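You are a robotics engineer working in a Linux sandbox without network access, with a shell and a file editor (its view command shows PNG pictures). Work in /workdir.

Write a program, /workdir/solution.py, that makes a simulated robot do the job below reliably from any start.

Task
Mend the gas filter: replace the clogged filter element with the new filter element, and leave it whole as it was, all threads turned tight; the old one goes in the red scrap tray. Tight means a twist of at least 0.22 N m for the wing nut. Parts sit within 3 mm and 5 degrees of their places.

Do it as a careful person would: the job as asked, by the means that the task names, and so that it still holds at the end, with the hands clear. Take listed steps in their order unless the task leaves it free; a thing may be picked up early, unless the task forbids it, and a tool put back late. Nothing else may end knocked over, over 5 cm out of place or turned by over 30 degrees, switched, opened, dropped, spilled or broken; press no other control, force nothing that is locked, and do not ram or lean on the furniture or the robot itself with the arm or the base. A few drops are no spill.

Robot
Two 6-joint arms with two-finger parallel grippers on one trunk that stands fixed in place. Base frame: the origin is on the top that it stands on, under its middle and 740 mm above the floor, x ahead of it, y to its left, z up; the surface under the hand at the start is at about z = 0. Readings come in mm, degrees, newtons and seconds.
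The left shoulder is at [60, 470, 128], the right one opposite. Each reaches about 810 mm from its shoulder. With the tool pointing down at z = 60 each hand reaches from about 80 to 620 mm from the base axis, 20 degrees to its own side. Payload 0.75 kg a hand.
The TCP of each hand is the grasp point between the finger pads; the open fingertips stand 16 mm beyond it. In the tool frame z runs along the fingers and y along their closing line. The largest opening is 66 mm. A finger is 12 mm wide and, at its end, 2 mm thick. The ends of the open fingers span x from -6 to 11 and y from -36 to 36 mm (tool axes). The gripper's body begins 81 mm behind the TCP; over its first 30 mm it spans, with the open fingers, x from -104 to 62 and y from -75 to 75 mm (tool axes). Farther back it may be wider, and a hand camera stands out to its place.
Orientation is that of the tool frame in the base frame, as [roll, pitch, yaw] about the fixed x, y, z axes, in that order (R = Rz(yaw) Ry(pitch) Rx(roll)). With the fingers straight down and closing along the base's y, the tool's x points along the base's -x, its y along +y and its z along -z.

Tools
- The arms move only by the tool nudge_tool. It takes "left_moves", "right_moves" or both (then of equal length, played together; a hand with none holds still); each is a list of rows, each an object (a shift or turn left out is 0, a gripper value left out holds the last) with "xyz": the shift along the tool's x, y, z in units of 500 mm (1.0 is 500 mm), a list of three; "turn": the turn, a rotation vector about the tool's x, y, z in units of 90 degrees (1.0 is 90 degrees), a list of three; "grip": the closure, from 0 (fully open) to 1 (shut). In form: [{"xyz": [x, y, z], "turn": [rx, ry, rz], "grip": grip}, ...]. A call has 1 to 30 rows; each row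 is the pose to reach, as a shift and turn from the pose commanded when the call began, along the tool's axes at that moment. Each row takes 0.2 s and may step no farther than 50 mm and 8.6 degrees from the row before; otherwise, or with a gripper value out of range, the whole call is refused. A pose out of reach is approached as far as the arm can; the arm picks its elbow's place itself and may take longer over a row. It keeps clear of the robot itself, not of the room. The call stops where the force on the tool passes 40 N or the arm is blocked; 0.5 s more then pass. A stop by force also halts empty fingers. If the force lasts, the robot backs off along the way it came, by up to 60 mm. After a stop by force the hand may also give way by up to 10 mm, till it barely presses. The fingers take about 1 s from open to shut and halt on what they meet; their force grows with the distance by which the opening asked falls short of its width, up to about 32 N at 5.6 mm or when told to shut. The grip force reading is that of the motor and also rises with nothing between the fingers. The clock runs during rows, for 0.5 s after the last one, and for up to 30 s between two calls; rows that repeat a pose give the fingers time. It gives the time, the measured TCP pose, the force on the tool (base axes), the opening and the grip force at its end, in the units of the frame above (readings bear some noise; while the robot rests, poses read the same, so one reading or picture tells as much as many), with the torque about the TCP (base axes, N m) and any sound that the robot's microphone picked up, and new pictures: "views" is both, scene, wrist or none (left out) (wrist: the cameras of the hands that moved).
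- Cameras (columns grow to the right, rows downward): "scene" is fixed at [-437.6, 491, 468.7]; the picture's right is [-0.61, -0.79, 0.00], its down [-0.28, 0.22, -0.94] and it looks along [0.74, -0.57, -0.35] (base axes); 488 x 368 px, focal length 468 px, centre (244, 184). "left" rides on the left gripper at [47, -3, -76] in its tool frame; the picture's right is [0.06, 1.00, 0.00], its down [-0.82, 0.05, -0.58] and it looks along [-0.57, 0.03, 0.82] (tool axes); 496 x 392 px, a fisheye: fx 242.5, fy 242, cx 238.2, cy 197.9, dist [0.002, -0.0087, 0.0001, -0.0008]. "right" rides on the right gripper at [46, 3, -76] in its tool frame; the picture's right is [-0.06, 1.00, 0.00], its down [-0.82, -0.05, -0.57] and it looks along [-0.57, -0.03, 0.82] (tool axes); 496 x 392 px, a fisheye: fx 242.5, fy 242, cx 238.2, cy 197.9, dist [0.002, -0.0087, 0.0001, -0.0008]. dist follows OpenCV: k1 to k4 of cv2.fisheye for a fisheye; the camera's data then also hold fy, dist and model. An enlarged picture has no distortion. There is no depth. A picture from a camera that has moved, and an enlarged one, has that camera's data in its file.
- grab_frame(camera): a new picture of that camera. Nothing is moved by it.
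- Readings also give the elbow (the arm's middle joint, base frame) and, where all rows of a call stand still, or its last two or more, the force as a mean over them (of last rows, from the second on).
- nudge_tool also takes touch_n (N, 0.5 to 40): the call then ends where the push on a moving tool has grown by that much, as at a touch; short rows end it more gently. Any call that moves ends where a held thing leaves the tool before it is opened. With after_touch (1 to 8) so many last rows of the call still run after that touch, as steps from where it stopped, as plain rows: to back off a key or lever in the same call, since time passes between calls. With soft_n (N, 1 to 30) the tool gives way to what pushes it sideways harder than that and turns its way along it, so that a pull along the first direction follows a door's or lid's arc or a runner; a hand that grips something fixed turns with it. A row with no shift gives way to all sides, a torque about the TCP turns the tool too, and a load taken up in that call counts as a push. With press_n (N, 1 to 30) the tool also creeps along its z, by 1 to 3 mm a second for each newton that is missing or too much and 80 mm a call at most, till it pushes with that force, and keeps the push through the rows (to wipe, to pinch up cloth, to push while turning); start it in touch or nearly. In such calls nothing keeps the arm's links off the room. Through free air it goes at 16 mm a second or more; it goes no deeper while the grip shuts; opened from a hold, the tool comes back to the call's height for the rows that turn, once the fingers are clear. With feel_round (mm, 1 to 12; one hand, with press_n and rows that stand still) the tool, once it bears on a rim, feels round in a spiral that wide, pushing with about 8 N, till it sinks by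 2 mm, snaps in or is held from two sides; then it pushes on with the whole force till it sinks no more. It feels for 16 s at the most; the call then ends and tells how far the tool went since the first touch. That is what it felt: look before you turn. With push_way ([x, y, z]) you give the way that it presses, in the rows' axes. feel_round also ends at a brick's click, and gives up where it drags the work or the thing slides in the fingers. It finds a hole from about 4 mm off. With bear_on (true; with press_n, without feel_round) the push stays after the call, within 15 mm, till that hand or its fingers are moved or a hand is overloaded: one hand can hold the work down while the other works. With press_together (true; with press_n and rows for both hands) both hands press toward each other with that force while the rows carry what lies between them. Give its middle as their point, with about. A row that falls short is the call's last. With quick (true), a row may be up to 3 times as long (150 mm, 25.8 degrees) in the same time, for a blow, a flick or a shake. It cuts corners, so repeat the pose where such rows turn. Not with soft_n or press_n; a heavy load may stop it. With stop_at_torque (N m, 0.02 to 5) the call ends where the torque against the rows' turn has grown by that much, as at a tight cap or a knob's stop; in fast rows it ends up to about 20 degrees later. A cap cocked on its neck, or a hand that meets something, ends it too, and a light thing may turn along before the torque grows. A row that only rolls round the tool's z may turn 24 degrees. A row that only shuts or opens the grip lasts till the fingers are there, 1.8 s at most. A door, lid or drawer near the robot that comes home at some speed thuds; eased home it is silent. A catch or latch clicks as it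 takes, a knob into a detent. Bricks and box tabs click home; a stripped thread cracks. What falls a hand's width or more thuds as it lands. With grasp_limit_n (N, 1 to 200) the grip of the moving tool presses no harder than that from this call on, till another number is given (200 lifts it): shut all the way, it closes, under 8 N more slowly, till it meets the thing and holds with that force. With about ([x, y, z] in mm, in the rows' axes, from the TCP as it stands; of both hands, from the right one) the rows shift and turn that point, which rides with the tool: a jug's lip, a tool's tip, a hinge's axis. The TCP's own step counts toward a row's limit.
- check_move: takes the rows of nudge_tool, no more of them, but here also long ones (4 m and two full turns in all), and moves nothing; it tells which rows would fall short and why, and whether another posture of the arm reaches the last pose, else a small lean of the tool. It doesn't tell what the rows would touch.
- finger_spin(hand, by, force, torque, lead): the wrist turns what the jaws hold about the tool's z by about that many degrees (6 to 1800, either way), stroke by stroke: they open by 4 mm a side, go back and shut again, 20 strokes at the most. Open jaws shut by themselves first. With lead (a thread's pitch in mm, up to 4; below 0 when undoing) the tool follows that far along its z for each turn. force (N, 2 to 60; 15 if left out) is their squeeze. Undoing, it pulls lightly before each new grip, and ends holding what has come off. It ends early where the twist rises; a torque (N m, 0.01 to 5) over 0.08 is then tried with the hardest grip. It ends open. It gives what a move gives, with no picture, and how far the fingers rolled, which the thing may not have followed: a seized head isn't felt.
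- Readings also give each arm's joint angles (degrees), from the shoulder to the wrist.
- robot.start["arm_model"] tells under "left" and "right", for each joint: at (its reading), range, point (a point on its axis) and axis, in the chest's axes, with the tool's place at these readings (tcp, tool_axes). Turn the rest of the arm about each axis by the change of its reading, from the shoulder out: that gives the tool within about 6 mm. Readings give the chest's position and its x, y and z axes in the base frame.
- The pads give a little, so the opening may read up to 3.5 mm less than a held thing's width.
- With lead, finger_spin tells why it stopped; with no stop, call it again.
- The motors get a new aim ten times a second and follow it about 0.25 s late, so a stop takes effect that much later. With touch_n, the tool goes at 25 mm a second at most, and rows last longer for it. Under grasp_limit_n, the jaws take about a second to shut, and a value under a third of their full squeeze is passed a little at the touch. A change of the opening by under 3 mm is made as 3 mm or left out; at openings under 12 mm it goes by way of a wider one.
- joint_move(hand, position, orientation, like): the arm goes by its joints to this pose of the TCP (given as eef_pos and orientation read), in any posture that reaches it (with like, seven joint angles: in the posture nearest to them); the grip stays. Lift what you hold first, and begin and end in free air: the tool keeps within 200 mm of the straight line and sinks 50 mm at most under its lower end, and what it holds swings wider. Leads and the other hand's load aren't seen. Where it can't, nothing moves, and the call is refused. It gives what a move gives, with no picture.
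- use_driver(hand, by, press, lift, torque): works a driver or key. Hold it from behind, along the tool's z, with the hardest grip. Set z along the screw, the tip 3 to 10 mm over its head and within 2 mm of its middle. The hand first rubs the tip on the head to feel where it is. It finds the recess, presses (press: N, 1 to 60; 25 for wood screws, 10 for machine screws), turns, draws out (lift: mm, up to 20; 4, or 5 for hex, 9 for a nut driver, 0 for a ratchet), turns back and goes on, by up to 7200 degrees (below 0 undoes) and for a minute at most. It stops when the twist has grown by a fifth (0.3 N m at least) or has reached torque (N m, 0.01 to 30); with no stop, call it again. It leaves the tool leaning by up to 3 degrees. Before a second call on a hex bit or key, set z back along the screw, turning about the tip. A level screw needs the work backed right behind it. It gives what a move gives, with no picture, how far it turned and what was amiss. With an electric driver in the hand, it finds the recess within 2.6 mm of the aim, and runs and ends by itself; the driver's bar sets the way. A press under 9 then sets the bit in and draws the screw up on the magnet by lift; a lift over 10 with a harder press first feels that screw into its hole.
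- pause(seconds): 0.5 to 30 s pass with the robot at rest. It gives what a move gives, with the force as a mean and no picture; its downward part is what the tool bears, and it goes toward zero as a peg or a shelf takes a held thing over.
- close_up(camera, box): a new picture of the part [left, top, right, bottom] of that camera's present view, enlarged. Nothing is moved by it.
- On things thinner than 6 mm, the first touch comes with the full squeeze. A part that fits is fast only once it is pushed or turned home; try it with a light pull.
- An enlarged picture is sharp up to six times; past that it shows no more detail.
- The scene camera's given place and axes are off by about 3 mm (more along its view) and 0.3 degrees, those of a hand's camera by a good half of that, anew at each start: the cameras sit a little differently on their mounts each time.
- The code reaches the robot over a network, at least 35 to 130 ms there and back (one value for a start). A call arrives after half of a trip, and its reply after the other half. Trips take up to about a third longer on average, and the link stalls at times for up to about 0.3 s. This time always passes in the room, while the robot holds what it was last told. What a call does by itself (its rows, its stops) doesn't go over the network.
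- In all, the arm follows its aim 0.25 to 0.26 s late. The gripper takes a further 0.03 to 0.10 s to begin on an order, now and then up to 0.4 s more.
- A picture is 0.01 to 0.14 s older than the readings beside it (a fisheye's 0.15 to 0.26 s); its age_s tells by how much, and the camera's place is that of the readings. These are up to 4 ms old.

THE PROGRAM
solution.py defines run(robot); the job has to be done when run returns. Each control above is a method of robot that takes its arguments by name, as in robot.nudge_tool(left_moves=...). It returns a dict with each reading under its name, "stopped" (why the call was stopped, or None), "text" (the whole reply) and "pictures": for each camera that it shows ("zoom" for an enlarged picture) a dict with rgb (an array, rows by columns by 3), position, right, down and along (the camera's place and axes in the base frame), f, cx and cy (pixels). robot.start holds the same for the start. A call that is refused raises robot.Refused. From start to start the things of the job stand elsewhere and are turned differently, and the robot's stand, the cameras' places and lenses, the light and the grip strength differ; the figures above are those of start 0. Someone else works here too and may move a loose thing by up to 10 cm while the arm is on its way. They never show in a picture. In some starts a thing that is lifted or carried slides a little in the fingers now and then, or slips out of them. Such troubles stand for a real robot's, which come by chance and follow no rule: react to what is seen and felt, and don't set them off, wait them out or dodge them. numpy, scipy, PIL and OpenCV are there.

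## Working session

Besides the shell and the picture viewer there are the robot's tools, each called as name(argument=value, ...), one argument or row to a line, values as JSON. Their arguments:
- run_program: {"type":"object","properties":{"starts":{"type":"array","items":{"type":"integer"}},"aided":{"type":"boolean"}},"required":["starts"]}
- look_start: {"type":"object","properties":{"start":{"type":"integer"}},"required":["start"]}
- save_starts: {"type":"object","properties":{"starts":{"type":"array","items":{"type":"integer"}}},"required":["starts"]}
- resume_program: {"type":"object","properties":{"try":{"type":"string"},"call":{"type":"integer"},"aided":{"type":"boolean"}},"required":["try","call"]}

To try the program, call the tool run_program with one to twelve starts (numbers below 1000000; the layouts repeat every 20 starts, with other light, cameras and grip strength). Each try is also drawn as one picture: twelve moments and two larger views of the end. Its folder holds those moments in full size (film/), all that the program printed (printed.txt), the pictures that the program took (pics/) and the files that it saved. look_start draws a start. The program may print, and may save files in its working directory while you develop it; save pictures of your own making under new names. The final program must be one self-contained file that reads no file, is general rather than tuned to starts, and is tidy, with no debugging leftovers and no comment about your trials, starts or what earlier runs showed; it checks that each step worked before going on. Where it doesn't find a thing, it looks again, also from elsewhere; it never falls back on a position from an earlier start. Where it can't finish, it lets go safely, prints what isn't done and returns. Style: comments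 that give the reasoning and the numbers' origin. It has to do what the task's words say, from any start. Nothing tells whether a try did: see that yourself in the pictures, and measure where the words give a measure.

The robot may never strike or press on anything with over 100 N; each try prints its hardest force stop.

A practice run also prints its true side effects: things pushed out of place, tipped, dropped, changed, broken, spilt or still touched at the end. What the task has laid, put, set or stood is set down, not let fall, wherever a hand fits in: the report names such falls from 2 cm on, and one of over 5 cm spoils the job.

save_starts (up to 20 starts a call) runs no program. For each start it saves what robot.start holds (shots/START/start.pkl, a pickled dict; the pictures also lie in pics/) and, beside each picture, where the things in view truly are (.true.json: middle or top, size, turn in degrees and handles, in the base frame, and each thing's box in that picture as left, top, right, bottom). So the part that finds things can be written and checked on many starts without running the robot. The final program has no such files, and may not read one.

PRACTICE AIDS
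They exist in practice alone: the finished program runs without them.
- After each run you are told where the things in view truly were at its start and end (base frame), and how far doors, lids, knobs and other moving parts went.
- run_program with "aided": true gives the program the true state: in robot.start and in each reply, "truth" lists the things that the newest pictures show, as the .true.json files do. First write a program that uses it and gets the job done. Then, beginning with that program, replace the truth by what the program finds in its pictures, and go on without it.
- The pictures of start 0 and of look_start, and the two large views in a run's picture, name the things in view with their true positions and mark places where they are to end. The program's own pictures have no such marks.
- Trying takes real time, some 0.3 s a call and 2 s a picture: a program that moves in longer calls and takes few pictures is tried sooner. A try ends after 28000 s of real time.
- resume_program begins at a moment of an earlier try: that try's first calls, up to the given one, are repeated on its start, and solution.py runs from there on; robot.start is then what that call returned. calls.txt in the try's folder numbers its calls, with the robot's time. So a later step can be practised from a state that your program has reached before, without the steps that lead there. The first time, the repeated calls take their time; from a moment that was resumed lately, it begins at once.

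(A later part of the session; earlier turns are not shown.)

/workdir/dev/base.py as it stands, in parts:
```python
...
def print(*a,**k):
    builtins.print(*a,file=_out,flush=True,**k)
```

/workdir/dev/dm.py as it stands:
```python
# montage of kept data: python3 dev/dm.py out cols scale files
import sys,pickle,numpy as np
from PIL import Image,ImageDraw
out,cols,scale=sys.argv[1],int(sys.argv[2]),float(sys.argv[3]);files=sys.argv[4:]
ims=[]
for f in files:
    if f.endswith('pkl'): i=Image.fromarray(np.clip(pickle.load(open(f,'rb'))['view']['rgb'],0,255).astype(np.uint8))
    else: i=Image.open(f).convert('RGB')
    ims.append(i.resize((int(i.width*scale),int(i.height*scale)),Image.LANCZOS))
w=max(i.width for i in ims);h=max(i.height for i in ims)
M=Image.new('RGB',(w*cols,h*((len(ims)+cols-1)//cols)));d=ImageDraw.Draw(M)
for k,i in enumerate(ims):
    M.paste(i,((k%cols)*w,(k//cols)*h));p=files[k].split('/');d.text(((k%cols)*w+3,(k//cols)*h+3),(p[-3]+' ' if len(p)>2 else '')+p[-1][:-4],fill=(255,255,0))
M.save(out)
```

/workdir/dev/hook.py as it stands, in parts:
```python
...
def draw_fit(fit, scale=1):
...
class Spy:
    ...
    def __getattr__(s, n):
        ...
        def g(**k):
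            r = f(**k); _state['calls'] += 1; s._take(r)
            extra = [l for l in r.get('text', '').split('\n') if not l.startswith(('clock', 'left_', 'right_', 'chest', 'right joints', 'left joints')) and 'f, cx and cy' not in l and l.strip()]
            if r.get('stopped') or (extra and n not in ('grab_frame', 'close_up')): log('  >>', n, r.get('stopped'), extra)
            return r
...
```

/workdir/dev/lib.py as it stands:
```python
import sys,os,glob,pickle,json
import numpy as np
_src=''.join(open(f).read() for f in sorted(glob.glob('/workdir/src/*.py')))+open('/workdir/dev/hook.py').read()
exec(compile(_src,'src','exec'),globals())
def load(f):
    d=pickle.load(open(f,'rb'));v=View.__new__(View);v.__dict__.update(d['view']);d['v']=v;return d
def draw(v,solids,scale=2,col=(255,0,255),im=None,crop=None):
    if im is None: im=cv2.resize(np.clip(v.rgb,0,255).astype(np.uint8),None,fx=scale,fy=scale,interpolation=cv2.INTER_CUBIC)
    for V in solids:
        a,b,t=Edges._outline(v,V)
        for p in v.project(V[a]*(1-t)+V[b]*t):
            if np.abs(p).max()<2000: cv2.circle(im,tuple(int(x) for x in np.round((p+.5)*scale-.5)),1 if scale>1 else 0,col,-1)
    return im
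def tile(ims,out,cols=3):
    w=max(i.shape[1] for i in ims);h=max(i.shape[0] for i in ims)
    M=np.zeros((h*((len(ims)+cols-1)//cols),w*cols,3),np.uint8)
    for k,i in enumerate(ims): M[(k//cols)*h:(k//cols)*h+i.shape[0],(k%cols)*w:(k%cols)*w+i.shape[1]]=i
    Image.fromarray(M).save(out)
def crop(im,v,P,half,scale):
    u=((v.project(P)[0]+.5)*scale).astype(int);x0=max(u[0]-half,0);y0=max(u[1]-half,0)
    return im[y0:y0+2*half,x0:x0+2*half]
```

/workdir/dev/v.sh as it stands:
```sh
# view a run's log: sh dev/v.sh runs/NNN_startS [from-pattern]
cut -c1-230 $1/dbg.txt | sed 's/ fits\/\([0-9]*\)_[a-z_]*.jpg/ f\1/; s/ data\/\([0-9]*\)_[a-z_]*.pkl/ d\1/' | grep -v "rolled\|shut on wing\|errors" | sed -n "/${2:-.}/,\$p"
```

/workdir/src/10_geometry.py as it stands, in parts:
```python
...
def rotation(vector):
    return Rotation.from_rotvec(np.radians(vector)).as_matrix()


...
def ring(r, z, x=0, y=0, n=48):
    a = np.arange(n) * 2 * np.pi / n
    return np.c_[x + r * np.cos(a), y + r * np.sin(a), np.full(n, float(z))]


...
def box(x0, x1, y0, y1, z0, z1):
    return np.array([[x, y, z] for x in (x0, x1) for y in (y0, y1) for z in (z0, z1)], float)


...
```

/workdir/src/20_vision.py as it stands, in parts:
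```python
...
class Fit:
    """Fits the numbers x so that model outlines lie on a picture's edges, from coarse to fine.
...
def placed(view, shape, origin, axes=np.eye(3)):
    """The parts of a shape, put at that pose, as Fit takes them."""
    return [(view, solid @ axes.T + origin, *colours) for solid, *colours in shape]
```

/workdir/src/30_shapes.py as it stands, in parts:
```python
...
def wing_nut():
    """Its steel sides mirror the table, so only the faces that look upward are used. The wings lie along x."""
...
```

```bash
cd /workdir; sh dev/v.sh runs/016_start0 "bowl park" | head -190
```

```text
[201] ===== bowl park 
[206] sight [-0.14  0.03 -0.16 -0.02 -0.02  0.01] [232  26   3  18  27  18  17  10   0] [0.16 0.22 0.11 0.07 0.06 0.03] f040
[212]   shut on bowl pos [271.76 -56.51  89.57] rot [0.02 0.16 1.76] F [1.3 2.  0.2] T [ 0.05 -0.12  0.02] w 47.1 24.7 q6 60.73 t 265.2 
[219] grip bowl [ 0.03  0.   -0.24 -0.07 -0.5   0.05] origin [ 3.15  0.03 35.34] [86 24] [0.4  0.75] [0.18 0.04 0.19 0.17 0.21 1.7 ] f041 d042
[219] park bowl [ 405. -115.    0.] 80.0 
[223] best_yaw -70 [  5.     5.   -54.8  -60.05  10.     5.    20.    20.    10.    10.    10.    10.  ] 
[226] grip bowl [-0.03 -0.05  0.13  0.11 -0.44 -0.94] origin [ 2.95 -0.06 35.47] [100   9] [0.47 0.28] [0.12 0.04 0.14 0.17 0.36 1.57] f043 d044
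[229]   set down, foot [ 405.12 -114.95    0.61] pos [ 406.26 -118.47   36.01] rot [  1.05   0.85 -69.68] F [ 1.1  1.3 10.5] T [-0.22  0.33  0.01] w 47.1 24.4 q6 113.77 t 286.4 
[234] measure bowl [ 404.59 -115.27    0.57  -71.77] [-0.53 -0.32  0.57] [157  28] [0.84 1.  ] [0.03 0.04 0.09 1.22] f045 d046
[236]       truth filter bowl [404.0, -123.0, 23.0] yaw -162.0 tilt 0 [0.0, 46.0] 
[236]       truth clogged filter element [270.0, -60.0, 70.0] yaw -90.0 tilt 0 [54.0, 86.0] 
[236] ===== clogged element scrap 
[240] sight [-0.07 -0.16  0.1  -0.02 -0.03  0.06] [244  26  40  24  26  18  17  10   0] [0.15 0.19 0.1  0.07 0.06 0.03] f047
[249]   shut on clogged element pos [270.64 -56.28  85.69] rot [-0.08  0.25  1.86] F [ 0.  -1.9 -0.3] T [-0.01 -0.11  0.02] w 33.2 15.1 q6 60.74 t 307.7 
[255] grip clogged element [ 0.21 -0.01 -0.89 -0.11 -0.26 -0.21] origin [ 2.31  0.02 30.82] [37 26 65] [0.2  0.23 0.27] [0.14 0.04 0.16 0.21 0.23 1.73] f048 d049
[259]   tray (151.39630126953125, 147.137939453125) (111.77987670898438, 142.10018920898438) 
[259] best_yaw 0 [20. 20. 20. 20. 20. 20. 20. 20. 20. 20. 20. 20.] 
[260] scrap [151.4  147.14   4.  ] 10.0 
[263]   set down, foot [152.93 152.3    5.28] pos [154.24 146.53  35.61] rot [10.78 -1.88  0.28] F [1.6 8.6 8.9] T [-0.36  0.09  0.02] w 33.0 14.8 q6 80.6 t 325.7 
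[271] in tray  d050
[273]       truth clogged filter element [160.0, 149.0, 20.0] yaw -101.0 tilt 0 [4.0, 36.0] 
[273] ===== new element onto_stud 
[281] measure new element [364.64 -17.84   1.8    0.94] [0.27 1.32 2.66] [ 99  88 169] [0.69 1.   0.99] [0.04 0.02 0.16 1.21] f051 d052
[281] best_yaw 20 [-33.2  10.    5.    5.    5.    5.    5.    5.    5.    5.    5.    5. ] 
[285] measure new element [364.64 -17.84   1.8    0.94] [0. 0. 0.] [0 0 0] [0. 0. 0.] [ 3.   3.   1.2 20. ] f053 d054
[293] measure new element [364.64 -17.84   1.8    0.94] [0. 0. 0.] [0 0 0] [0. 0. 0.] [ 6.   6.   1.2 20. ] f055 d056
[293]   spot new element [421.46 -59.63   0.  ] 0.83 
[295] measure new element [424.42 -60.62   0.36  -0.63] [ 2.96 -1.    0.36] [130  80 105] [1.   1.   0.59] [0.09 0.04 0.19 1.6 ] f057 d058
[300] measure new element [424.43 -60.02   0.58  -0.76] [0.01 0.6  0.22] [142  87  90] [1.   1.   0.54] [0.04 0.02 0.17 1.3 ] f059 d060
[300] best_yaw -70 [ -93.03  -90.6  -122.07 -127.7  -102.67  -93.03  -34.42  -51.83  -34.42  -81.    -61.    -81.  ] 
[310] measure new element [424.55 -60.1    1.8    1.73] [ 0.12 -0.08  1.22] [112  94 186] [0.73 1.   0.98] [0.02 0.03 0.09 1.32] f061 d062
[315]   shut on new element pos [426.23 -62.91  33.65] rot [  0.09  -0.16 -70.21] F [ 1.6  1.1 -0.9] T [-0.1   0.03  0.02] w 32.6 15.9 q6 117.68 t 374.7 
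[319] grip new element [-0.15 -0.09  0.98 -0.46  0.29  0.84] origin [ 3.18  0.03 32.83] [184 112  90] [1.   1.   0.38] [0.03 0.02 0.05 0.08 0.06 0.99] f063 d064
[327] sight [-0.08  0.08 -0.01  0.03 -0.06  0.02] [226  24   9  32  28  17  17  10   0] [0.16 0.22 0.11 0.07 0.06 0.03] f065
[329] grip new element [-0.81  0.    0.06 -0.05 -2.05 -0.54] origin [ 1.8   0.05 32.88] [136 108  63] [0.74 0.96 0.27] [0.1  0.05 0.1  0.19 0.2  1.16] f066 d067
[331]   over pin [ 0.23 -0.58  2.55] 
[332]   lower 0 [0.93 1.31 0.46] F [-0.2 -0.2  3.2] w 32.3 
[333]   lower 1 [ 0.05  0.42 -2.53] F [1.9 3.4 0.7] w 32.3 
[334]   on [-0.21 -0.28 43.67] F [0.5 1.  3.9] w 32.3 
[335]   on [-0.01  0.3  35.28] F [ 0.1 -0.5  3.5] w 32.3 
[336]   on [-0.32 -0.43 26.59] F [0.3 0.6 3. ] w 32.3 
[337]   on [ 0.34  0.15 18.3 ] F [0.4 1.3 2.5] w 32.3 
[338]   on [ 0.47  0.11 11.1 ] F [ 0.5 -0.3  2.6] w 32.3 
[339]   on [ 0.83 -0.56  2.78] F [0.5 1.1 2.5] w 32.3 
[340]   on [ 0.56  0.3  -0.41] F [ 0.  -0.3  9.8] w 32.3 
[345] sight [-0.18 -0.01 -0.34  0.08 -0.    0.09] [194  27  33  22   7  17  17  10   0] [0.14 0.16 0.1  0.07 0.07 0.03] f068
[347] placed new element  d069
[349]       truth new filter element [270.0, -60.0, 70.0] yaw 108.0 tilt 0 [54.0, 86.0] 
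[349] ===== bowl onto_stud 
[356] measure bowl [ 404.65 -115.27    0.75  -71.95] [0.06 0.   0.18] [188  28] [1. 1.] [0.04 0.02 0.14 1.11] f070 d071
[356] best_yaw -70 [  5.    10.   -52.7  -56.27  10.     5.    20.    20.    15.    15.    15.    15.  ] 
[360] measure bowl [ 404.73 -115.41    0.49  -73.13] [ 0.07 -0.15 -0.26] [152  27] [0.82 1.  ] [0.03 0.05 0.1  1.28] f072 d073
[364]   shut on bowl pos [ 406.17 -119.48   37.78] rot [ -0.43  -0.08 -69.96] F [-1.7 -2.2  0.1] T [ 0.   -0.13  0.02] w 47.1 25.0 q6 114.92 t 425.7 
[367] grip bowl [-0.14  0.06 -0.36 -0.09 -0.15 -0.31] origin [ 4.31  0.09 36.9 ] [146  32] [0.68 1.  ] [0.1  0.04 0.12 0.16 0.21 1.16] f074 d075
[372] sight [-0.02  0.23  0.04 -0.05  0.01 -0.  ] [210  24   2  15  26  18  17   5   0] [0.17 0.24 0.12 0.08 0.07 0.03] f076
[374] grip bowl [ 0.09  0.1  -0.12 -0.05 -0.23  0.19] origin [ 4.3   0.21 36.78] [86 26] [0.41 0.81] [0.14 0.04 0.14 0.17 0.2  1.67] f077 d078
[380]   over pin [0.58 1.92 2.73] 
[381]   lower 0 [-0.09  0.31 -0.26] F [0.9 1.2 2.6] w 47.1 
[382]   lower 1 [ 0.17  0.59 -1.87] F [-0.3  0.5  3. ] w 47.1 
[383]   lower 2 [ 1.14 -0.43 -4.49] F [ 0.2 -0.8  2.4] w 47.1 
[384]   on [0.31 0.27 6.74] F [0.2 1.  2.6] w 47.1 
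[385]   on [0.04 0.14 0.14] F [-0.1  0.2  5.5] w 47.1 
[386]   on [ 0.12  0.51 -0.06] F [0.8 2.1 9.3] w 47.1 
[390] sight [-0.09  0.06 -0.04  0.02 -0.03  0.03] [202  25   9  19   7  18  16  10   0] [0.17 0.22 0.11 0.08 0.08 0.03] f079
[392] placed bowl  d080
[394]       truth filter bowl [270.0, -60.0, 77.0] yaw -90.0 tilt 0 [54.0, 100.0] 
[394] ===== washer onto_stud 
[401] measure washer [ 335.9  -294.11   20.74   -0.98] [-0.08  0.01 -0.16] [126] [1.] [0.06 0.02 0.27 2.07] f081 d082
[401] best_yaw 0 [20. 20. 20. 20. 20. 20. 20. 20. 20. 20. 20. 20.] 
[405] measure washer [ 336.06 -294.47   21.2    -2.65] [ 0.15 -0.36  0.46] [140] [0.99] [0.05 0.02 0.12 1.82] f083 d084
[410]   shut on washer pos [ 339.74 -293.72   36.14] rot [ 0.15 -0.26  0.05] F [ 0.5  0.  -0.7] T [ 0.05 -0.02 -0.02] w 21.1 18.6 q6 31.99 t 471.7 
[413] grip washer [-0.1  -0.08 -0.38 -0.21  0.3   1.37] origin [ 3.65 -0.07 14.54] [147] [0.79] [0.09 0.02 0.19 0.24 0.43 1.34] f085 d086
[423] sight [-0.02  0.38  0.03  0.03  0.06  0.06] [209  26   6  18   7  17  17   9   0] [0.17 0.22 0.11 0.08 0.08 0.03] f087
[425] grip washer [ 0.03 -0.   -0.1  -0.2   0.16  0.38] origin [ 3.68 -0.07 14.44] [147] [0.79] [0.07 0.02 0.15 0.23 0.37 1.23] f088 d089
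[426]   over pin [ 0.33 -0.48  2.12] 
[427]   lower 0 [-0.91 -0.82 -1.36] F [0.9 1.7 3.8] w 21.1 
[428]   lower 1 [-0.6  -0.96 -4.66] F [-2.6 -4.1  0.4] w 21.1 
[429]   on [ 0.44  0.81 -0.08] F [ 1.2  1.2 13. ] w 21.1 
[433] sight [-0.09 -0.05  0.01 -0.02 -0.04  0.05] [195  26   7  18   8  18  16  10   0] [0.17 0.22 0.11 0.08 0.08 0.03] f090
[435] placed washer  d091
[437]       truth red fibre washer [270.0, -60.0, 102.0] yaw -90.0 tilt 0 [100.0, 103.0] 
[437]       truth washer stand [329.0, -300.0, 13.0] yaw -90.0 tilt 0 [0.0, 25.0] 
[437] ===== wing nut screw_on 
[444]   wings 48.0 38.32 11.51 
[444] measure wing nut [128.4  -53.91  -0.5   46.88] [-1.2   0.55  0.1 ] [52 29 20 21] [0.79 1.   0.77 0.88] [0.12 0.03 0.58 0.22] f092 d093
[444] best_yaw 24.38 [-61.] 
[448]   wings 46.5 38.48 13.77 
[448] measure wing nut [128.98 -54.17  -0.49  46.88] [ 0.58 -0.26  0.01] [49 30 25 16] [0.72 1.   0.83 0.67] [0.14 0.06 0.37 0.18] f094 d095
[456] grip wing nut [-0.47 -0.05  0.42 -0.04 -0.8   0.36] origin [ 0.87 -0.04 18.32] [35 37 26 28] [0.42 1.   0.68 0.97] [0.14 0.03 0.24 0.2  0.22 0.16] f096 d097
[464] sight [-0.1   0.3  -0.18 -0.09 -0.03  0.05] [194  26  14  22   7  10   0  16  17] [0.17 0.22 0.11 0.08 0.07 0.03] f098
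[466] grip wing nut [-1.44 -0.16  2.22 -0.04  0.19 -0.12] origin [-0.54 -0.19 20.54] [21  0 31 24] [0.26 0.   0.84 0.86] [0.24 0.04 0.36 0.24 0.34 0.15] f099 d100
[475]   over stud [-0.18 -0.55  1.49] 
[476]   >> nudge_tool stopped in row 4 (right hand): the force on the tool passed its limit at 40 N (the readings are from after the stop); the commanded pose is now the measured one ['stops so far: 1, the hardest at 40 N', 'stopp
[476]   pressed [-1.85 -0.57 -0.81] [-0.5 -2.1 -1.6] [ 0.12 -0.17  0.01] 
[478]       truth wing nut [270.0, -60.0, 120.0] yaw 34.0 tilt 0 [110.0, 130.0] 
[479]   >> nudge_tool None ['stops so far: 1, the hardest at 40 N'] 
[479]   turned [ 0.21  2.04 -2.78] [3. 7. 9.] [-0.21  0.15  0.06] 
[481]       truth wing nut [270.0, -60.0, 118.0] yaw -61.0 tilt 0 [109.0, 128.0] 
[482]   >> nudge_tool None ['stops so far: 1, the hardest at 40 N'] 
[482]   turned [ 2.11  0.02 -3.29] [0.9 0.4 3.6] [ 0.12 -0.09  0.01] 
[484]       truth wing nut [270.0, -60.0, 118.0] yaw -155.0 tilt 0 [108.0, 127.0] 
[485]   >> nudge_tool None ['stops so far: 1, the hardest at 40 N'] 
[485]   turned [ 0.06 -1.6  -3.51] [ 0.5 -0.6 13. ] [-0.33  0.19  0.01] 
[487]       truth wing nut [270.0, -60.0, 118.0] yaw 110.0 tilt 0 [108.0, 127.0] 
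[488]   >> nudge_tool None ['stops so far: 1, the hardest at 40 N'] 
[488]   pulled 0.1 pos [268.35 -57.92 126.15] rot [  0.74  -0.06 -91.78] F [ 0.4 -1.3 -6.3] T [ 0.23 -0.1   0.03] w 13.0 32.1 q6 154.9 t 546.0 
[489]   >> nudge_tool None ['stops so far: 1, the hardest at 40 N'] 
[490]   >> nudge_tool None ['stops so far: 1, the hardest at 40 N'] 
[491]   >> nudge_tool None ['stops so far: 1, the hardest at 40 N'] 
[492]   >> nudge_tool None ['stops so far: 1, the hardest at 40 N'] 
[493]   >> nudge_tool None ['stops so far: 1, the hardest at 40 N'] 
[494]   >> nudge_tool None ['stops so far: 1, the hardest at 40 N'] 
[496]       truth wing nut [270.0, -60.0, 117.0] yaw -69.0 tilt 0 [108.0, 127.0] 
[497]   >> nudge_tool None ['stops so far: 1, the hardest at 40 N'] 
[498]   >> nudge_tool None ['stops so far: 1, the hardest at 40 N'] 
[499]   >> nudge_tool None ['stops so far: 1, the hardest at 40 N'] 
[500]   >> nudge_tool None ['stops so far: 1, the hardest at 40 N'] 
[501]   >> nudge_tool None ['stops so far: 1, the hardest at 40 N'] 
[502]   >> nudge_tool None ['stops so far: 1, the hardest at 40 N'] 
[503]   >> nudge_tool None ['stops so far: 1, the hardest at 40 N'] 
[504]   >> nudge_tool None ['stops so far: 1, the hardest at 40 N'] 
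[505]   >> nudge_tool None ['stops so far: 1, the hardest at 40 N'] 
[507]       truth wing nut [270.0, -60.0, 117.0] yaw 111.0 tilt 0 [107.0, 126.0] 
[508]   >> nudge_tool None ['stops so far: 1, the hardest at 40 N'] 
[509]   >> nudge_tool None ['stops so far: 1, the hardest at 40 N'] 
[510]   >> nudge_tool None ['stops so far: 1, the hardest at 40 N'] 
[511]   >> nudge_tool None ['stops so far: 1, the hardest at 40 N'] 
[512]   >> nudge_tool None ['stops so far: 1, the hardest at 40 N'] 
[513]   >> nudge_tool None ['stops so far: 1, the hardest at 40 N'] 
[514]   >> nudge_tool None ['stops so far: 1, the hardest at 40 N'] 
[516]       truth wing nut [270.0, -60.0, 116.0] yaw -69.0 tilt 0 [107.0, 126.0] 
[517]   >> nudge_tool None ['stops so far: 1, the hardest at 40 N'] 
[518]   >> nudge_tool None ['stops so far: 1, the hardest at 40 N'] 
[519]   >> nudge_tool None ['stops so far: 1, the hardest at 40 N'] 
[520]   >> nudge_tool None ['stops so far: 1, the hardest at 40 N'] 
[521]   >> nudge_tool None ['stops so far: 1, the hardest at 40 N'] 
[522]   >> nudge_tool None ['stops so far: 1, the hardest at 40 N'] 
[524]       truth wing nut [270.0, -60.0, 116.0] yaw 112.0 tilt 0 [106.0, 125.0] 
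[525]   >> nudge_tool None ['stops so far: 1, the hardest at 40 N'] 
[526]   >> nudge_tool None ['stops so far: 1, the hardest at 40 N'] 
[527]   >> nudge_tool None ['stops so far: 1, the hardest at 40 N'] 
[528]   >> nudge_tool None ['stops so far: 1, the hardest at 40 N'] 
[529]   >> nudge_tool None ['stops so far: 1, the hardest at 40 N'] 
[530]   >> nudge_tool None ['stops so far: 1, the hardest at 40 N'] 
[531]   >> nudge_tool None ['stops so far: 1, the hardest at 40 N'] 
[532]   >> nudge_tool None ['stops so far: 1, the hardest at 40 N'] 
[533]   >> nudge_tool None ['stops so far: 1, the hardest at 40 N'] 
[535]       truth wing nut [270.0, -60.0, 115.0] yaw -69.0 tilt 0 [106.0, 125.0] 
[536]   >> nudge_tool None ['stops so far: 1, the hardest at 40 N'] 
[537]   >> nudge_tool None ['stops so far: 1, the hardest at 40 N'] 
[538]   >> nudge_tool None ['stops so far: 1, the hardest at 40 N'] 
[539]   >> nudge_tool None ['stops so far: 1, the hardest at 40 N'] 
[540]   >> nudge_tool None ['stops so far: 1, the hardest at 40 N'] 
[541]   >> nudge_tool None ['stops so far: 1, the hardest at 40 N'] 
[542]   >> nudge_tool None ['stops so far: 1, the hardest at 40 N'] 
[544]       truth wing nut [270.0, -60.0, 115.0] yaw 111.0 tilt 0 [105.0, 124.0] 
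[545]   >> nudge_tool None ['stops so far: 1, the hardest at 40 N'] 
[546]   >> nudge_tool None ['stops so far: 1, the hardest at 40 N'] 
[547]   >> nudge_tool None ['stops so far: 1, the hardest at 40 N'] 
[548]   >> nudge_tool None ['stops so far: 1, the hardest at 40 N'] 
[549]   >> nudge_tool None ['stops so far: 1, the hardest at 40 N'] 
[550]   >> nudge_tool None ['stops so far: 1, the hardest at 40 N'] 
[552]       truth wing nut [270.0, -60.0, 114.0] yaw -69.0 tilt 0 [105.0, 124.0] 
[553]   >> nudge_tool None ['stops so far: 1, the hardest at 40 N'] 
[554]   >> nudge_tool None ['stops so far: 1, the hardest at 40 N'] 
[555]   >> nudge_tool None ['stops so far: 1, the hardest at 40 N'] 
[556]   >> nudge_tool None ['stops so far: 1, the hardest at 40 N'] 
[557]   >> nudge_tool None ['stops so far: 1, the hardest at 40 N'] 
[558]   >> nudge_tool None ['stops so far: 1, the hardest at 40 N'] 
[559]   >> nudge_tool None ['stops so far: 1, the hardest at 40 N'] 
[561]       truth wing nut [270.0, -60.0, 114.0] yaw 111.0 tilt 0 [104.0, 123.0] 
[562]   >> nudge_tool None ['stops so far: 1, the hardest at 40 N'] 
[563]   >> nudge_tool None ['stops so far: 1, the hardest at 40 N'] 
[564]   >> nudge_tool None ['stops so far: 1, the hardest at 40 N'] 
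[565]   >> nudge_tool None ['stops so far: 1, the hardest at 40 N'] 
[566]   >> nudge_tool None ['stops so far: 1, the hardest at 40 N'] 
[567]   >> nudge_tool None ['stops so far: 1, the hardest at 40 N'] 
[568]   >> nudge_tool None ['stops so far: 1, the hardest at 40 N'] 
[570]       truth wing nut [270.0, -60.0, 113.0] yaw -69.0 tilt 0 [104.0, 123.0] 
[571]   >> nudge_tool None ['stops so far: 1, the hardest at 40 N'] 
[572]   >> nudge_tool None ['stops so far: 1, the hardest at 40 N'] 
[573]   >> nudge_tool None ['stops so far: 1, the hardest at 40 N'] 
[574]   >> nudge_tool None ['stops so far: 1, the hardest at 40 N'] 
[575]   >> nudge_tool None ['stops so far: 1, the hardest at 40 N'] 
[576]   >> nudge_tool None ['stops so far: 1, the hardest at 40 N'] 
[578]       truth wing nut [270.0, -60.0, 113.0] yaw 111.0 tilt 0 [103.0, 122.0] 
[579]   >> nudge_tool None ['stops so far: 1, the hardest at 40 N'] 
[580]   >> nudge_tool None ['stops so far: 1, the hardest at 40 N'] 
[581]   >> nudge_tool None ['stops so far: 1, the hardest at 40 N'] 
[582]   >> nudge_tool None ['stops so far: 1, the hardest at 40 N'] 
```

```bash
cd /workdir; sed -i "s/and 'f, cx and cy' not in l/and 'f, cx and cy' not in l and 'stops so far' not in l/" dev/hook.py; cut -c1-250 runs/016_start0/dbg.txt | grep -v "None \['stops so far" | sed -n '/^\[56[0-9]/,$p' | grep -v "shut on"; grep "^\[476" runs/016_start0/dbg.txt | head -1; R=runs/016_start0; python3 dev/dm.py /tmp/m.png 4 1 $R/fits/096* $R/fits/099* $R/fits/066* $R/data/069* $R/fits/077* $R/data/080* $R/data/091* $R/fits/061*; ls $R/pics | tail -5
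```

```text
[561]       truth wing nut [270.0, -60.0, 114.0] yaw 111.0 tilt 0 [104.0, 123.0] 
[568]   rolled pos [268.4  -59.09 121.97] rot [ -0.28  -0.   -91.08] F [1.6 5.9 4.4] T [-0.34  0.04  0.05] w 13.0 31.7 q6 153.89 t 646.1 
[570]       truth wing nut [270.0, -60.0, 113.0] yaw -69.0 tilt 0 [104.0, 123.0] 
[576]   rolled pos [268.59 -58.79 121.77] rot [ -0.04   0.08 -90.78] F [0.2 1.4 0.2] T [0.28 0.06 0.07] w 13.0 31.8 q6 153.58 t 660.9 
[578]       truth wing nut [270.0, -60.0, 113.0] yaw 111.0 tilt 0 [103.0, 122.0] 
[586]   >> nudge_tool stopped in row 11 (right hand): the torque grew by the amount asked; the commanded pose is now the measured one ['stops so far: 1, the hardest at 40 N', 'stopped in row 11 (right hand): the torque grew by the amount asked; the c
[586]   rolled pos [271.32 -56.1  120.78] rot [ 0.1  -0.1  13.32] F [-1. -3.  0.] T [ 0.26 -0.07 -0.13] w 13.0 32.2 q6 49.4 t 672.6 
[588]       truth red fibre washer [270.0, -60.0, 101.0] yaw -90.0 tilt 0 [100.0, 103.0] 
[588]       truth wing nut [270.0, -60.0, 112.0] yaw 35.0 tilt 0 [103.0, 122.0] 
[590]   tighter pos [271.22 -56.2  120.78] rot [ 0.01 -0.21 12.32] F [-1.8 -2.8 -0.2] T [ 0.29 -0.06  0.11] w 13.0 32.4 q6 50.49 t 675.1 
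[592]   tighter pos [271.42 -56.3  120.78] rot [-0.01 -0.19  9.32] F [3.4 4.3 2.6] T [-0.38  0.09  0.18] w 13.2 31.4 q6 53.46 t 677.4 
[594]       truth wing nut [270.0, -60.0, 112.0] yaw 33.0 tilt 0 [103.0, 122.0] 
[596]   tighter pos [271.43 -56.39 120.78] rot [ 0.08 -0.16  6.62] F [3.2 4.1 4. ] T [-0.24  0.13  0.17] w 13.2 31.9 q6 56.12 t 679.9 
[598]   tighter pos [271.43 -56.6  120.78] rot [-0.04 -0.16  3.82] F [-0.6 -2.1  0.9] T [ 0.17 -0.19  0.21] w 13.2 32.2 q6 58.94 t 682.2 
[600]       truth wing nut [270.0, -60.0, 112.0] yaw 29.0 tilt 0 [103.0, 122.0] 
[602]   tighter pos [271.74 -56.89 121.08] rot [ 0.04 -0.13  0.72] F [1.4 0.2 0.1] T [-0.05  0.02  0.2 ] w 13.2 32.6 q6 61.95 t 684.7 
[604]   tighter pos [271.94 -56.98 121.08] rot [ 0.02 -0.12 -1.98] F [0.9 0.2 1.2] T [-0.07  0.03  0.17] w 13.2 32.0 q6 64.62 t 687.0 
[606]       truth red fibre washer [270.0, -60.0, 101.0] yaw -91.0 tilt 0 [100.0, 103.0] 
[606]       truth wing nut [270.0, -60.0, 112.0] yaw 26.0 tilt 0 [103.0, 122.0] 
[608]   tighter pos [271.85 -57.18 120.98] rot [ 0.   -0.2  -5.28] F [-0.9  0.2  1.4] T [-0.15  0.    0.21] w 13.4 32.0 q6 67.98 t 689.5 
[610]   tighter pos [271.75 -57.29 120.98] rot [-0.02 -0.19 -7.88] F [ 1.2 -0.1  2.5] T [-0.26  0.05  0.23] w 13.6 32.3 q6 70.58 t 691.8 
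[612]       truth wing nut [270.0, -60.0, 112.0] yaw 24.0 tilt 0 [103.0, 122.0] 
[614]   tighter pos [271.56 -57.39 120.98] rot [ -0.03  -0.17 -10.68] F [0.3 0.8 3.3] T [-0.34  0.1   0.28] w 13.6 31.8 q6 73.39 t 694.4 
[616]   tighter pos [271.46 -57.5  120.98] rot [ -0.05  -0.16 -13.48] F [-0.1 -0.3  1.6] T [-0.19 -0.01  0.31] w 13.6 31.6 q6 76.19 t 696.8 
[618]       truth wing nut [270.0, -60.0, 112.0] yaw 19.0 tilt 0 [103.0, 122.0] 
[620]   tighter pos [271.36 -57.6  121.08] rot [ -0.08  -0.14 -16.58] F [0.3 1.4 3.8] T [-0.21  0.    0.33] w 13.9 32.4 q6 79.29 t 699.2 
[622]   tighter pos [271.26 -57.7  121.07] rot [ -0.09  -0.12 -19.28] F [-2.2 -4.7  2.5] T [-0.07 -0.04  0.37] w 13.9 32.0 q6 81.99 t 701.6 
[624]       truth wing nut [270.0, -60.0, 112.0] yaw 15.0 tilt 0 [103.0, 122.0] 
[626]   tighter pos [271.17 -57.81 121.07] rot [ -0.11  -0.11 -21.98] F [-2.1 -3.9  1.9] T [-0.03 -0.06  0.39] w 13.9 31.7 q6 84.68 t 704.0 
[628]   tighter pos [271.27 -58.   120.67] rot [ -0.15  -0.19 -24.88] F [-1.4 -4.5  1.7] T [-0.08 -0.04  0.43] w 13.9 32.3 q6 87.62 t 706.4 
[630]       truth wing nut [270.0, -60.0, 112.0] yaw 10.0 tilt 0 [103.0, 122.0] 
[631]   >> nudge_tool None ["right hand out of reach, approached as far as the arm can: row 1 (row 1: the arm can't take that pose from this posture; short by 0.0 mm and 3.0 degrees)", 'stops so far: 1, the hardest at 40 N'] 
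[635]       truth wing nut [270.0, -60.0, 112.0] yaw 9.0 tilt 0 [103.0, 122.0] 
[476]   >> nudge_tool stopped in row 4 (right hand): the force on the tool passed its limit at 40 N (the readings are from after the stop); the commanded pose is now the measured one ['stops so far: 1, the hardest at 40 N', 'stopped in row 4 (right hand): the force on the tool passed its limit at 40 N (the readings are from after the stop); the commanded pose is now the measured one'] 
682_right.png
686_zoom.json
686_zoom.png
687_right.json
687_right.png
```

View /tmp/m.png

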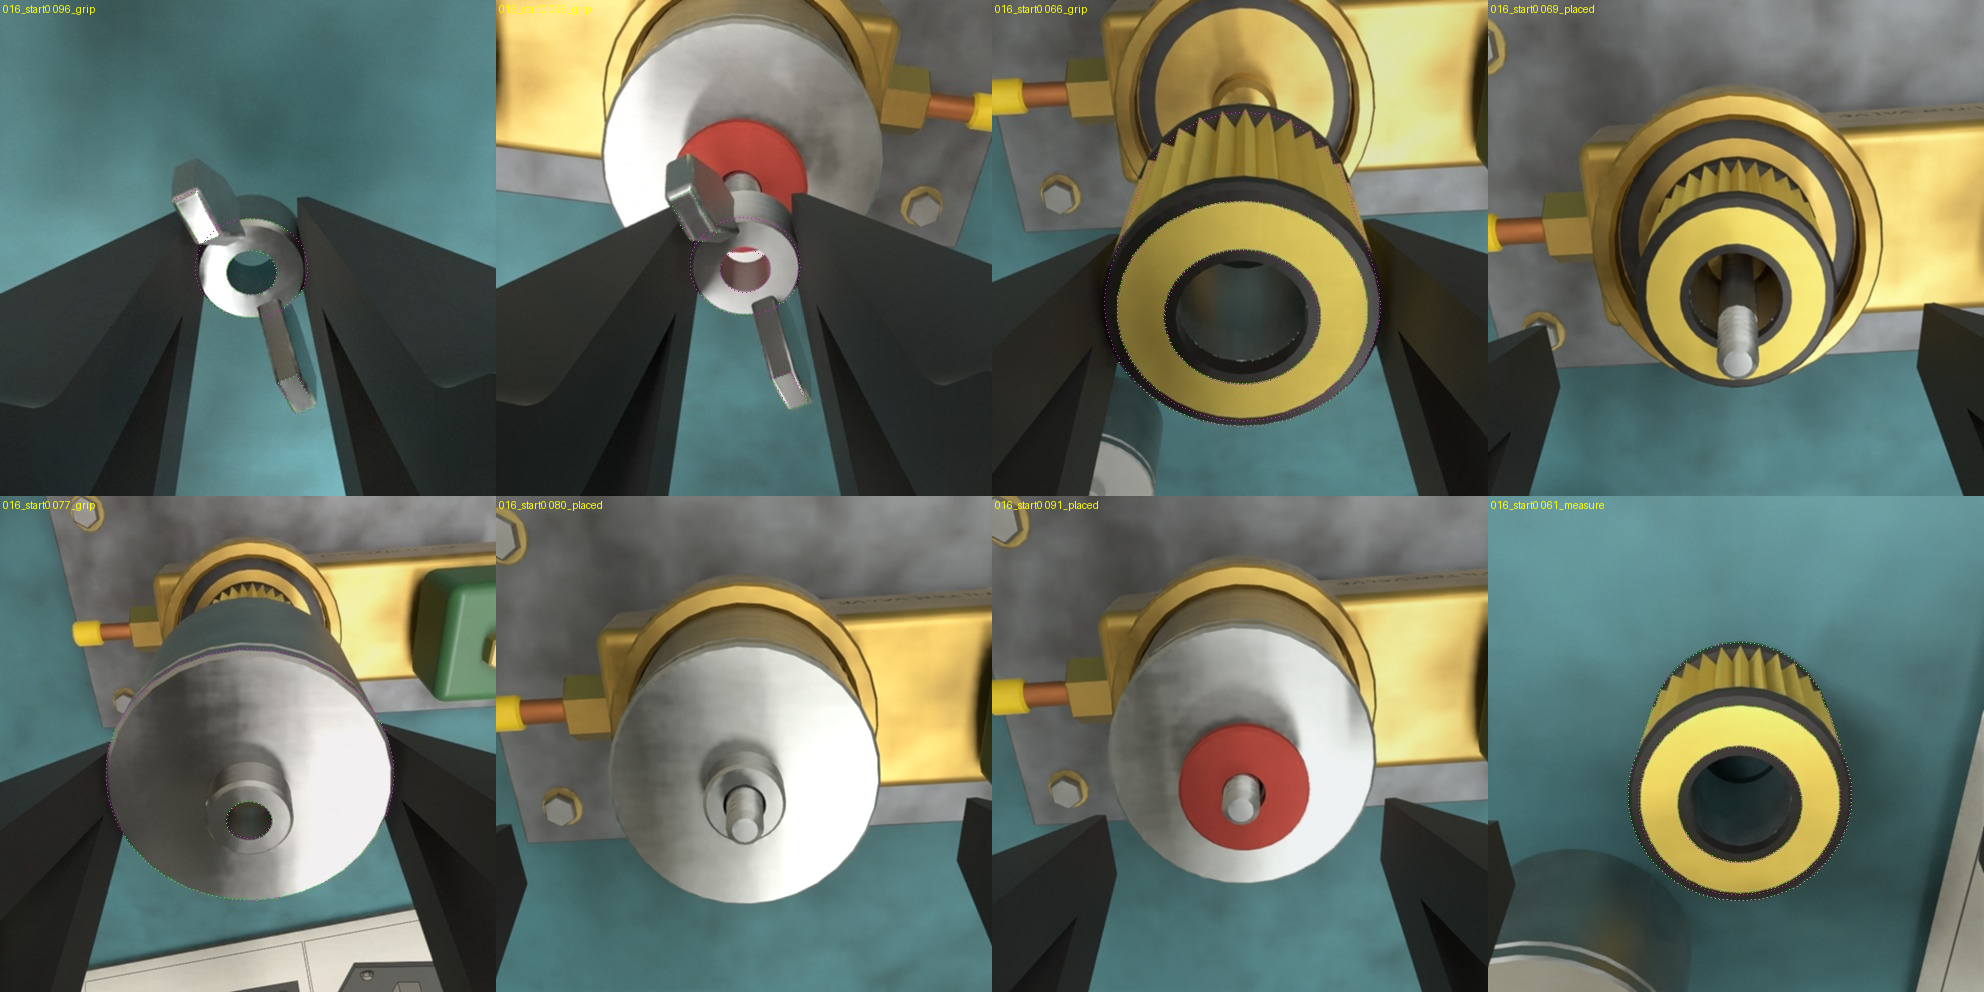

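```bash
cd /workdir; cat > /tmp/t.py <<'E'
exec(open('/workdir/dev/lib.py').read())
st=pickle.load(open('shots/0/start.pkl','rb'));print(st['arm_model']['right']['range'])
import glob,json
for s in (0,3,7,14,16):
    f=glob.glob(f'shots/{s}/**/*right*.true.json',recursive=True)+glob.glob(f'shots/{s}/**/*scene*.true.json',recursive=True)
    for t in json.load(open(f[-1])):
        if 'nut' in t['name'] or 'bowl' in t['name']: print(s,t)
E
python3 /tmp/t.py 2>&1 | cut -c1-260
```

```text
[[-175.0, 175.0], [-104.0, 70.0], [0.0, 0.0], [2.0, 178.0], [-175.0, 175.0], [-105.0, 126.0], [-175.0, 175.0]]
Traceback (most recent call last):
  File "/tmp/t.py", line 7, in <module>
    if 'nut' in t['name'] or 'bowl' in t['name']: print(s,t)
                ~^^^^^^^^
TypeError: string indices must be integers, not 'str'
```

```bash
cd /workdir; cat > /tmp/t.py <<'E'
import glob,json
for s in range(20):
    f=glob.glob(f'shots/{s}/**/*scene*.true.json',recursive=True)
    d=json.load(open(f[-1]));d=d['things'] if 'things' in d else d
    print(s,[(t['name'][:9],t.get('size'),t.get('foot_top_z'),t.get('yaw')) for t in d if any(k in t['name'] for k in ('nut','bowl','new'))])
E
python3 /tmp/t.py 2>&1 | cut -c1-260
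```

```text
0 [('new filte', [34.0, 34.0, 32.0], [0.0, 32.0], 37.0), ('filter bo', [48.0, 48.0, 46.0], [54.0, 100.0], -90.0), ('wing nut', [36.0, 15.0, 19.0], [103.0, 122.0], -90.0)]
1 [('new filte', [34.0, 34.0, 32.0], [0.0, 32.0], -140.0), ('filter bo', [48.0, 48.0, 46.0], [54.0, 100.0], -90.0), ('wing nut', [36.0, 15.0, 19.0], [103.0, 122.0], -90.0)]
2 [('new filte', [34.0, 34.0, 32.0], [0.0, 32.0], 70.0), ('filter bo', [48.0, 48.0, 46.0], [54.0, 100.0], -90.0), ('wing nut', [36.0, 15.0, 19.0], [103.0, 122.0], -90.0)]
3 [('new filte', [34.0, 34.0, 32.0], [0.0, 32.0], -82.0), ('filter bo', [48.0, 48.0, 46.0], [54.0, 100.0], -90.0), ('wing nut', [36.0, 15.0, 19.0], [103.0, 122.0], -90.0)]
4 [('new filte', [34.0, 34.0, 32.0], [0.0, 32.0], 173.0), ('filter bo', [48.0, 48.0, 46.0], [54.0, 100.0], -90.0), ('wing nut', [36.0, 15.0, 19.0], [103.0, 122.0], -90.0)]
5 [('new filte', [34.0, 34.0, 32.0], [0.0, 32.0], 122.0), ('filter bo', [48.0, 48.0, 46.0], [54.0, 100.0], -90.0), ('wing nut', [36.0, 15.0, 19.0], [103.0, 122.0], -90.0)]
6 [('new filte', [34.0, 34.0, 32.0], [0.0, 32.0], 54.0), ('filter bo', [48.0, 48.0, 46.0], [54.0, 100.0], -90.0), ('wing nut', [36.0, 15.0, 19.0], [103.0, 122.0], -90.0)]
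7 [('new filte', [34.0, 34.0, 32.0], [0.0, 32.0], 58.0), ('filter bo', [48.0, 48.0, 46.0], [54.0, 100.0], -90.0), ('wing nut', [36.0, 15.0, 19.0], [103.0, 122.0], -90.0)]
8 [('new filte', [34.0, 34.0, 32.0], [0.0, 32.0], -21.0), ('filter bo', [48.0, 48.0, 46.0], [54.0, 100.0], -90.0), ('wing nut', [36.0, 15.0, 19.0], [103.0, 122.0], -90.0)]
9 [('new filte', [34.0, 34.0, 32.0], [0.0, 32.0], -29.0), ('filter bo', [48.0, 48.0, 46.0], [54.0, 100.0], -90.0), ('wing nut', [36.0, 15.0, 19.0], [103.0, 122.0], -90.0)]
10 [('new filte', [34.0, 34.0, 32.0], [0.0, 32.0], -115.0), ('filter bo', [48.0, 48.0, 46.0], [54.0, 100.0], -90.0), ('wing nut', [36.0, 15.0, 19.0], [103.0, 122.0], -90.0)]
11 [('new filte', [34.0, 34.0, 32.0], [0.0, 32.0], 34.0), ('filter bo', [48.0, 48.0, 46.0], [54.0, 100.0], -90.0), ('wing nut', [36.0, 15.0, 19.0], [103.0, 122.0], -90.0)]
12 [('new filte', [34.0, 34.0, 32.0], [0.0, 32.0], 39.0), ('filter bo', [48.0, 48.0, 46.0], [54.0, 100.0], -90.0), ('wing nut', [36.0, 15.0, 19.0], [103.0, 122.0], -90.0)]
13 [('new filte', [34.0, 34.0, 32.0], [0.0, 32.0], -163.0), ('filter bo', [48.0, 48.0, 46.0], [54.0, 100.0], -90.0), ('wing nut', [36.0, 15.0, 19.0], [103.0, 122.0], -90.0)]
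14 [('new filte', [34.0, 34.0, 32.0], [0.0, 32.0], -49.0), ('filter bo', [48.0, 48.0, 46.0], [54.0, 100.0], -90.0), ('wing nut', [36.0, 15.0, 19.0], [103.0, 122.0], -90.0)]
15 [('new filte', [34.0, 34.0, 32.0], [0.0, 32.0], -49.0), ('filter bo', [48.0, 48.0, 46.0], [54.0, 100.0], -90.0), ('wing nut', [36.0, 15.0, 19.0], [103.0, 122.0], -90.0)]
16 [('new filte', [34.0, 34.0, 32.0], [0.0, 32.0], -145.0), ('filter bo', [48.0, 48.0, 46.0], [54.0, 100.0], -90.0), ('wing nut', [36.0, 15.0, 19.0], [103.0, 122.0], -90.0)]
17 [('new filte', [34.0, 34.0, 32.0], [0.0, 32.0], 17.0), ('filter bo', [48.0, 48.0, 46.0], [54.0, 100.0], -90.0), ('wing nut', [36.0, 15.0, 19.0], [103.0, 122.0], -90.0)]
18 [('new filte', [34.0, 34.0, 32.0], [0.0, 32.0], -103.0), ('filter bo', [48.0, 48.0, 46.0], [54.0, 100.0], -90.0), ('wing nut', [36.0, 15.0, 19.0], [103.0, 122.0], -90.0)]
19 [('new filte', [34.0, 34.0, 32.0], [0.0, 32.0], 105.0), ('filter bo', [48.0, 48.0, 46.0], [54.0, 100.0], -90.0), ('wing nut', [36.0, 15.0, 19.0], [103.0, 122.0], -90.0)]
```

```bash
cd /workdir; cat > /tmp/t.py <<'E'
exec(open('/workdir/dev/lib.py').read())
import time
def nutshape(kind):
    if kind==0: return wing_nut().shape
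    w=[(box(side * 10.9, side * 16.8, -1.4, 1.4, 19.2, 19.2), '-teal', 'any', 'any') for side in (-1, 1)]
    if kind==1: return [(np.r_[ring(7.5, 8.2), ring(6.7, 9)], 'grey', 'any', 'any'),(ring(3.3, 9), 'any', 'grey', 'any')]+w
    if kind==2: return [(np.r_[ring(7.5, 8.2), ring(6.7, 9)], 'grey', 'teal dark', '-teal'),(ring(3.3, 9), 'any', '-teal', 'any')]+w
ims=[]
for f in ['016_start0/data/097_grip.pkl','016_start0/data/100_grip.pkl','016_start0/data/026_grip.pkl','014_start0/data/026_grip.pkl']:
    d=load('runs/'+f);v=d['v'];origin,axes=d['extra']
    top=9.5*axes[:,2]
    def pose(x):
        turn = rotation(x[3:]); return origin + top + x[:3] - turn @ top, turn @ axes
    for kind in (0,1,2):
        sh=nutshape(kind);t=time.time()
        fs=[Fit(lambda x: placed(v, sh, *pose(x)), [dx, 0, dz, 0, 0, 0], [3, 1, 3, 0.3, 2, 5], (12,8,4,3,2)) for dz in (0,3) for dx in (0,-3,3)]
        F=max(fs,key=lambda f:f.hits.sum())
        print(f,kind,pose(F.x)[0],F.x[3:],F.hits,F.shares,[g.hits.sum() for g in fs],round(time.time()-t,2))
        ims.append(draw_fit(F,2)[250:880,250:750])
tile(ims,'/tmp/m.png',cols=6)
E
python3 /tmp/t.py
```

```text
016_start0/data/097_grip.pkl 0 [ 0.89 -0.04 18.28] [-0.02 -0.79  0.35] [35 37 25 28] [0.42 1.   0.66 0.97] [np.int64(125), np.int64(70), np.int64(31), np.int64(123), np.int64(122), np.int64(19)] 0.18
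016_start0/data/097_grip.pkl 1 [ 0.62 -0.05 18.85] [-0.12 -0.66  0.31] [46 36 27 26] [0.55 1.   0.73 0.9 ] [np.int64(131), np.int64(90), np.int64(52), np.int64(135), np.int64(128), np.int64(38)] 0.14
016_start0/data/097_grip.pkl 2 [ 0.89 -0.04 18.28] [-0.02 -0.79  0.35] [35 37 25 28] [0.42 1.   0.66 0.97] [np.int64(125), np.int64(41), np.int64(42), np.int64(123), np.int64(123), np.int64(31)] 0.13
016_start0/data/100_grip.pkl 0 [ 0.39 -0.11 19.19] [-0.09  1.09 -0.34] [21  0 25 24] [0.25 0.   0.68 0.83] [np.int64(70), np.int64(35), np.int64(33), np.int64(69), np.int64(70), np.int64(22)] 0.13
016_start0/data/100_grip.pkl 1 [ 1.07 -0.1  18.53] [ 0.02  1.94 -0.04] [39 36 24 26] [0.47 1.   0.65 0.93] [np.int64(125), np.int64(48), np.int64(58), np.int64(110), np.int64(119), np.int64(70)] 0.14
016_start0/data/100_grip.pkl 2 [ 0.66 -0.1  18.88] [-0.03  1.35 -0.24] [22 35 24 23] [0.27 0.95 0.65 0.79] [np.int64(104), np.int64(40), np.int64(39), np.int64(104), np.int64(102), np.int64(40)] 0.13
016_start0/data/026_grip.pkl 0 [ 4.4   0.03 17.67] [ 0.16 -0.22  2.62] [35 32 17 33] [0.42 0.86 0.59 0.87] [np.int64(115), np.int64(29), np.int64(30), np.int64(117), np.int64(113), np.int64(25)] 0.13
016_start0/data/026_grip.pkl 1 [ 4.78  0.06 17.45] [-0.05  1.41  1.97] [40 27 22 29] [0.48 0.73 0.79 0.76] [np.int64(118), np.int64(68), np.int64(30), np.int64(118), np.int64(101), np.int64(29)] 0.13
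016_start0/data/026_grip.pkl 2 [ 4.4   0.03 17.67] [ 0.16 -0.22  2.62] [35 32 17 33] [0.42 0.86 0.59 0.87] [np.int64(115), np.int64(28), np.int64(31), np.int64(117), np.int64(114), np.int64(26)] 0.13
014_start0/data/026_grip.pkl 0 [ 3.93 -0.04 16.83] [0.04 0.29 1.71] [34 33 20 28] [0.41 0.89 0.71 0.74] [np.int64(115), np.int64(111), np.int64(25), np.int64(114), np.int64(114), np.int64(27)] 0.13
014_start0/data/026_grip.pkl 1 [ 3.87 -0.06 16.93] [0.11 0.28 1.72] [36 30 21 28] [0.43 0.81 0.75 0.74] [np.int64(114), np.int64(90), np.int64(36), np.int64(115), np.int64(100), np.int64(30)] 0.14
014_start0/data/026_grip.pkl 2 [ 3.93 -0.04 16.83] [0.04 0.29 1.71] [34 33 20 28] [0.41 0.89 0.71 0.74] [np.int64(115), np.int64(109), np.int64(31), np.int64(114), np.int64(114), np.int64(28)] 0.17
```

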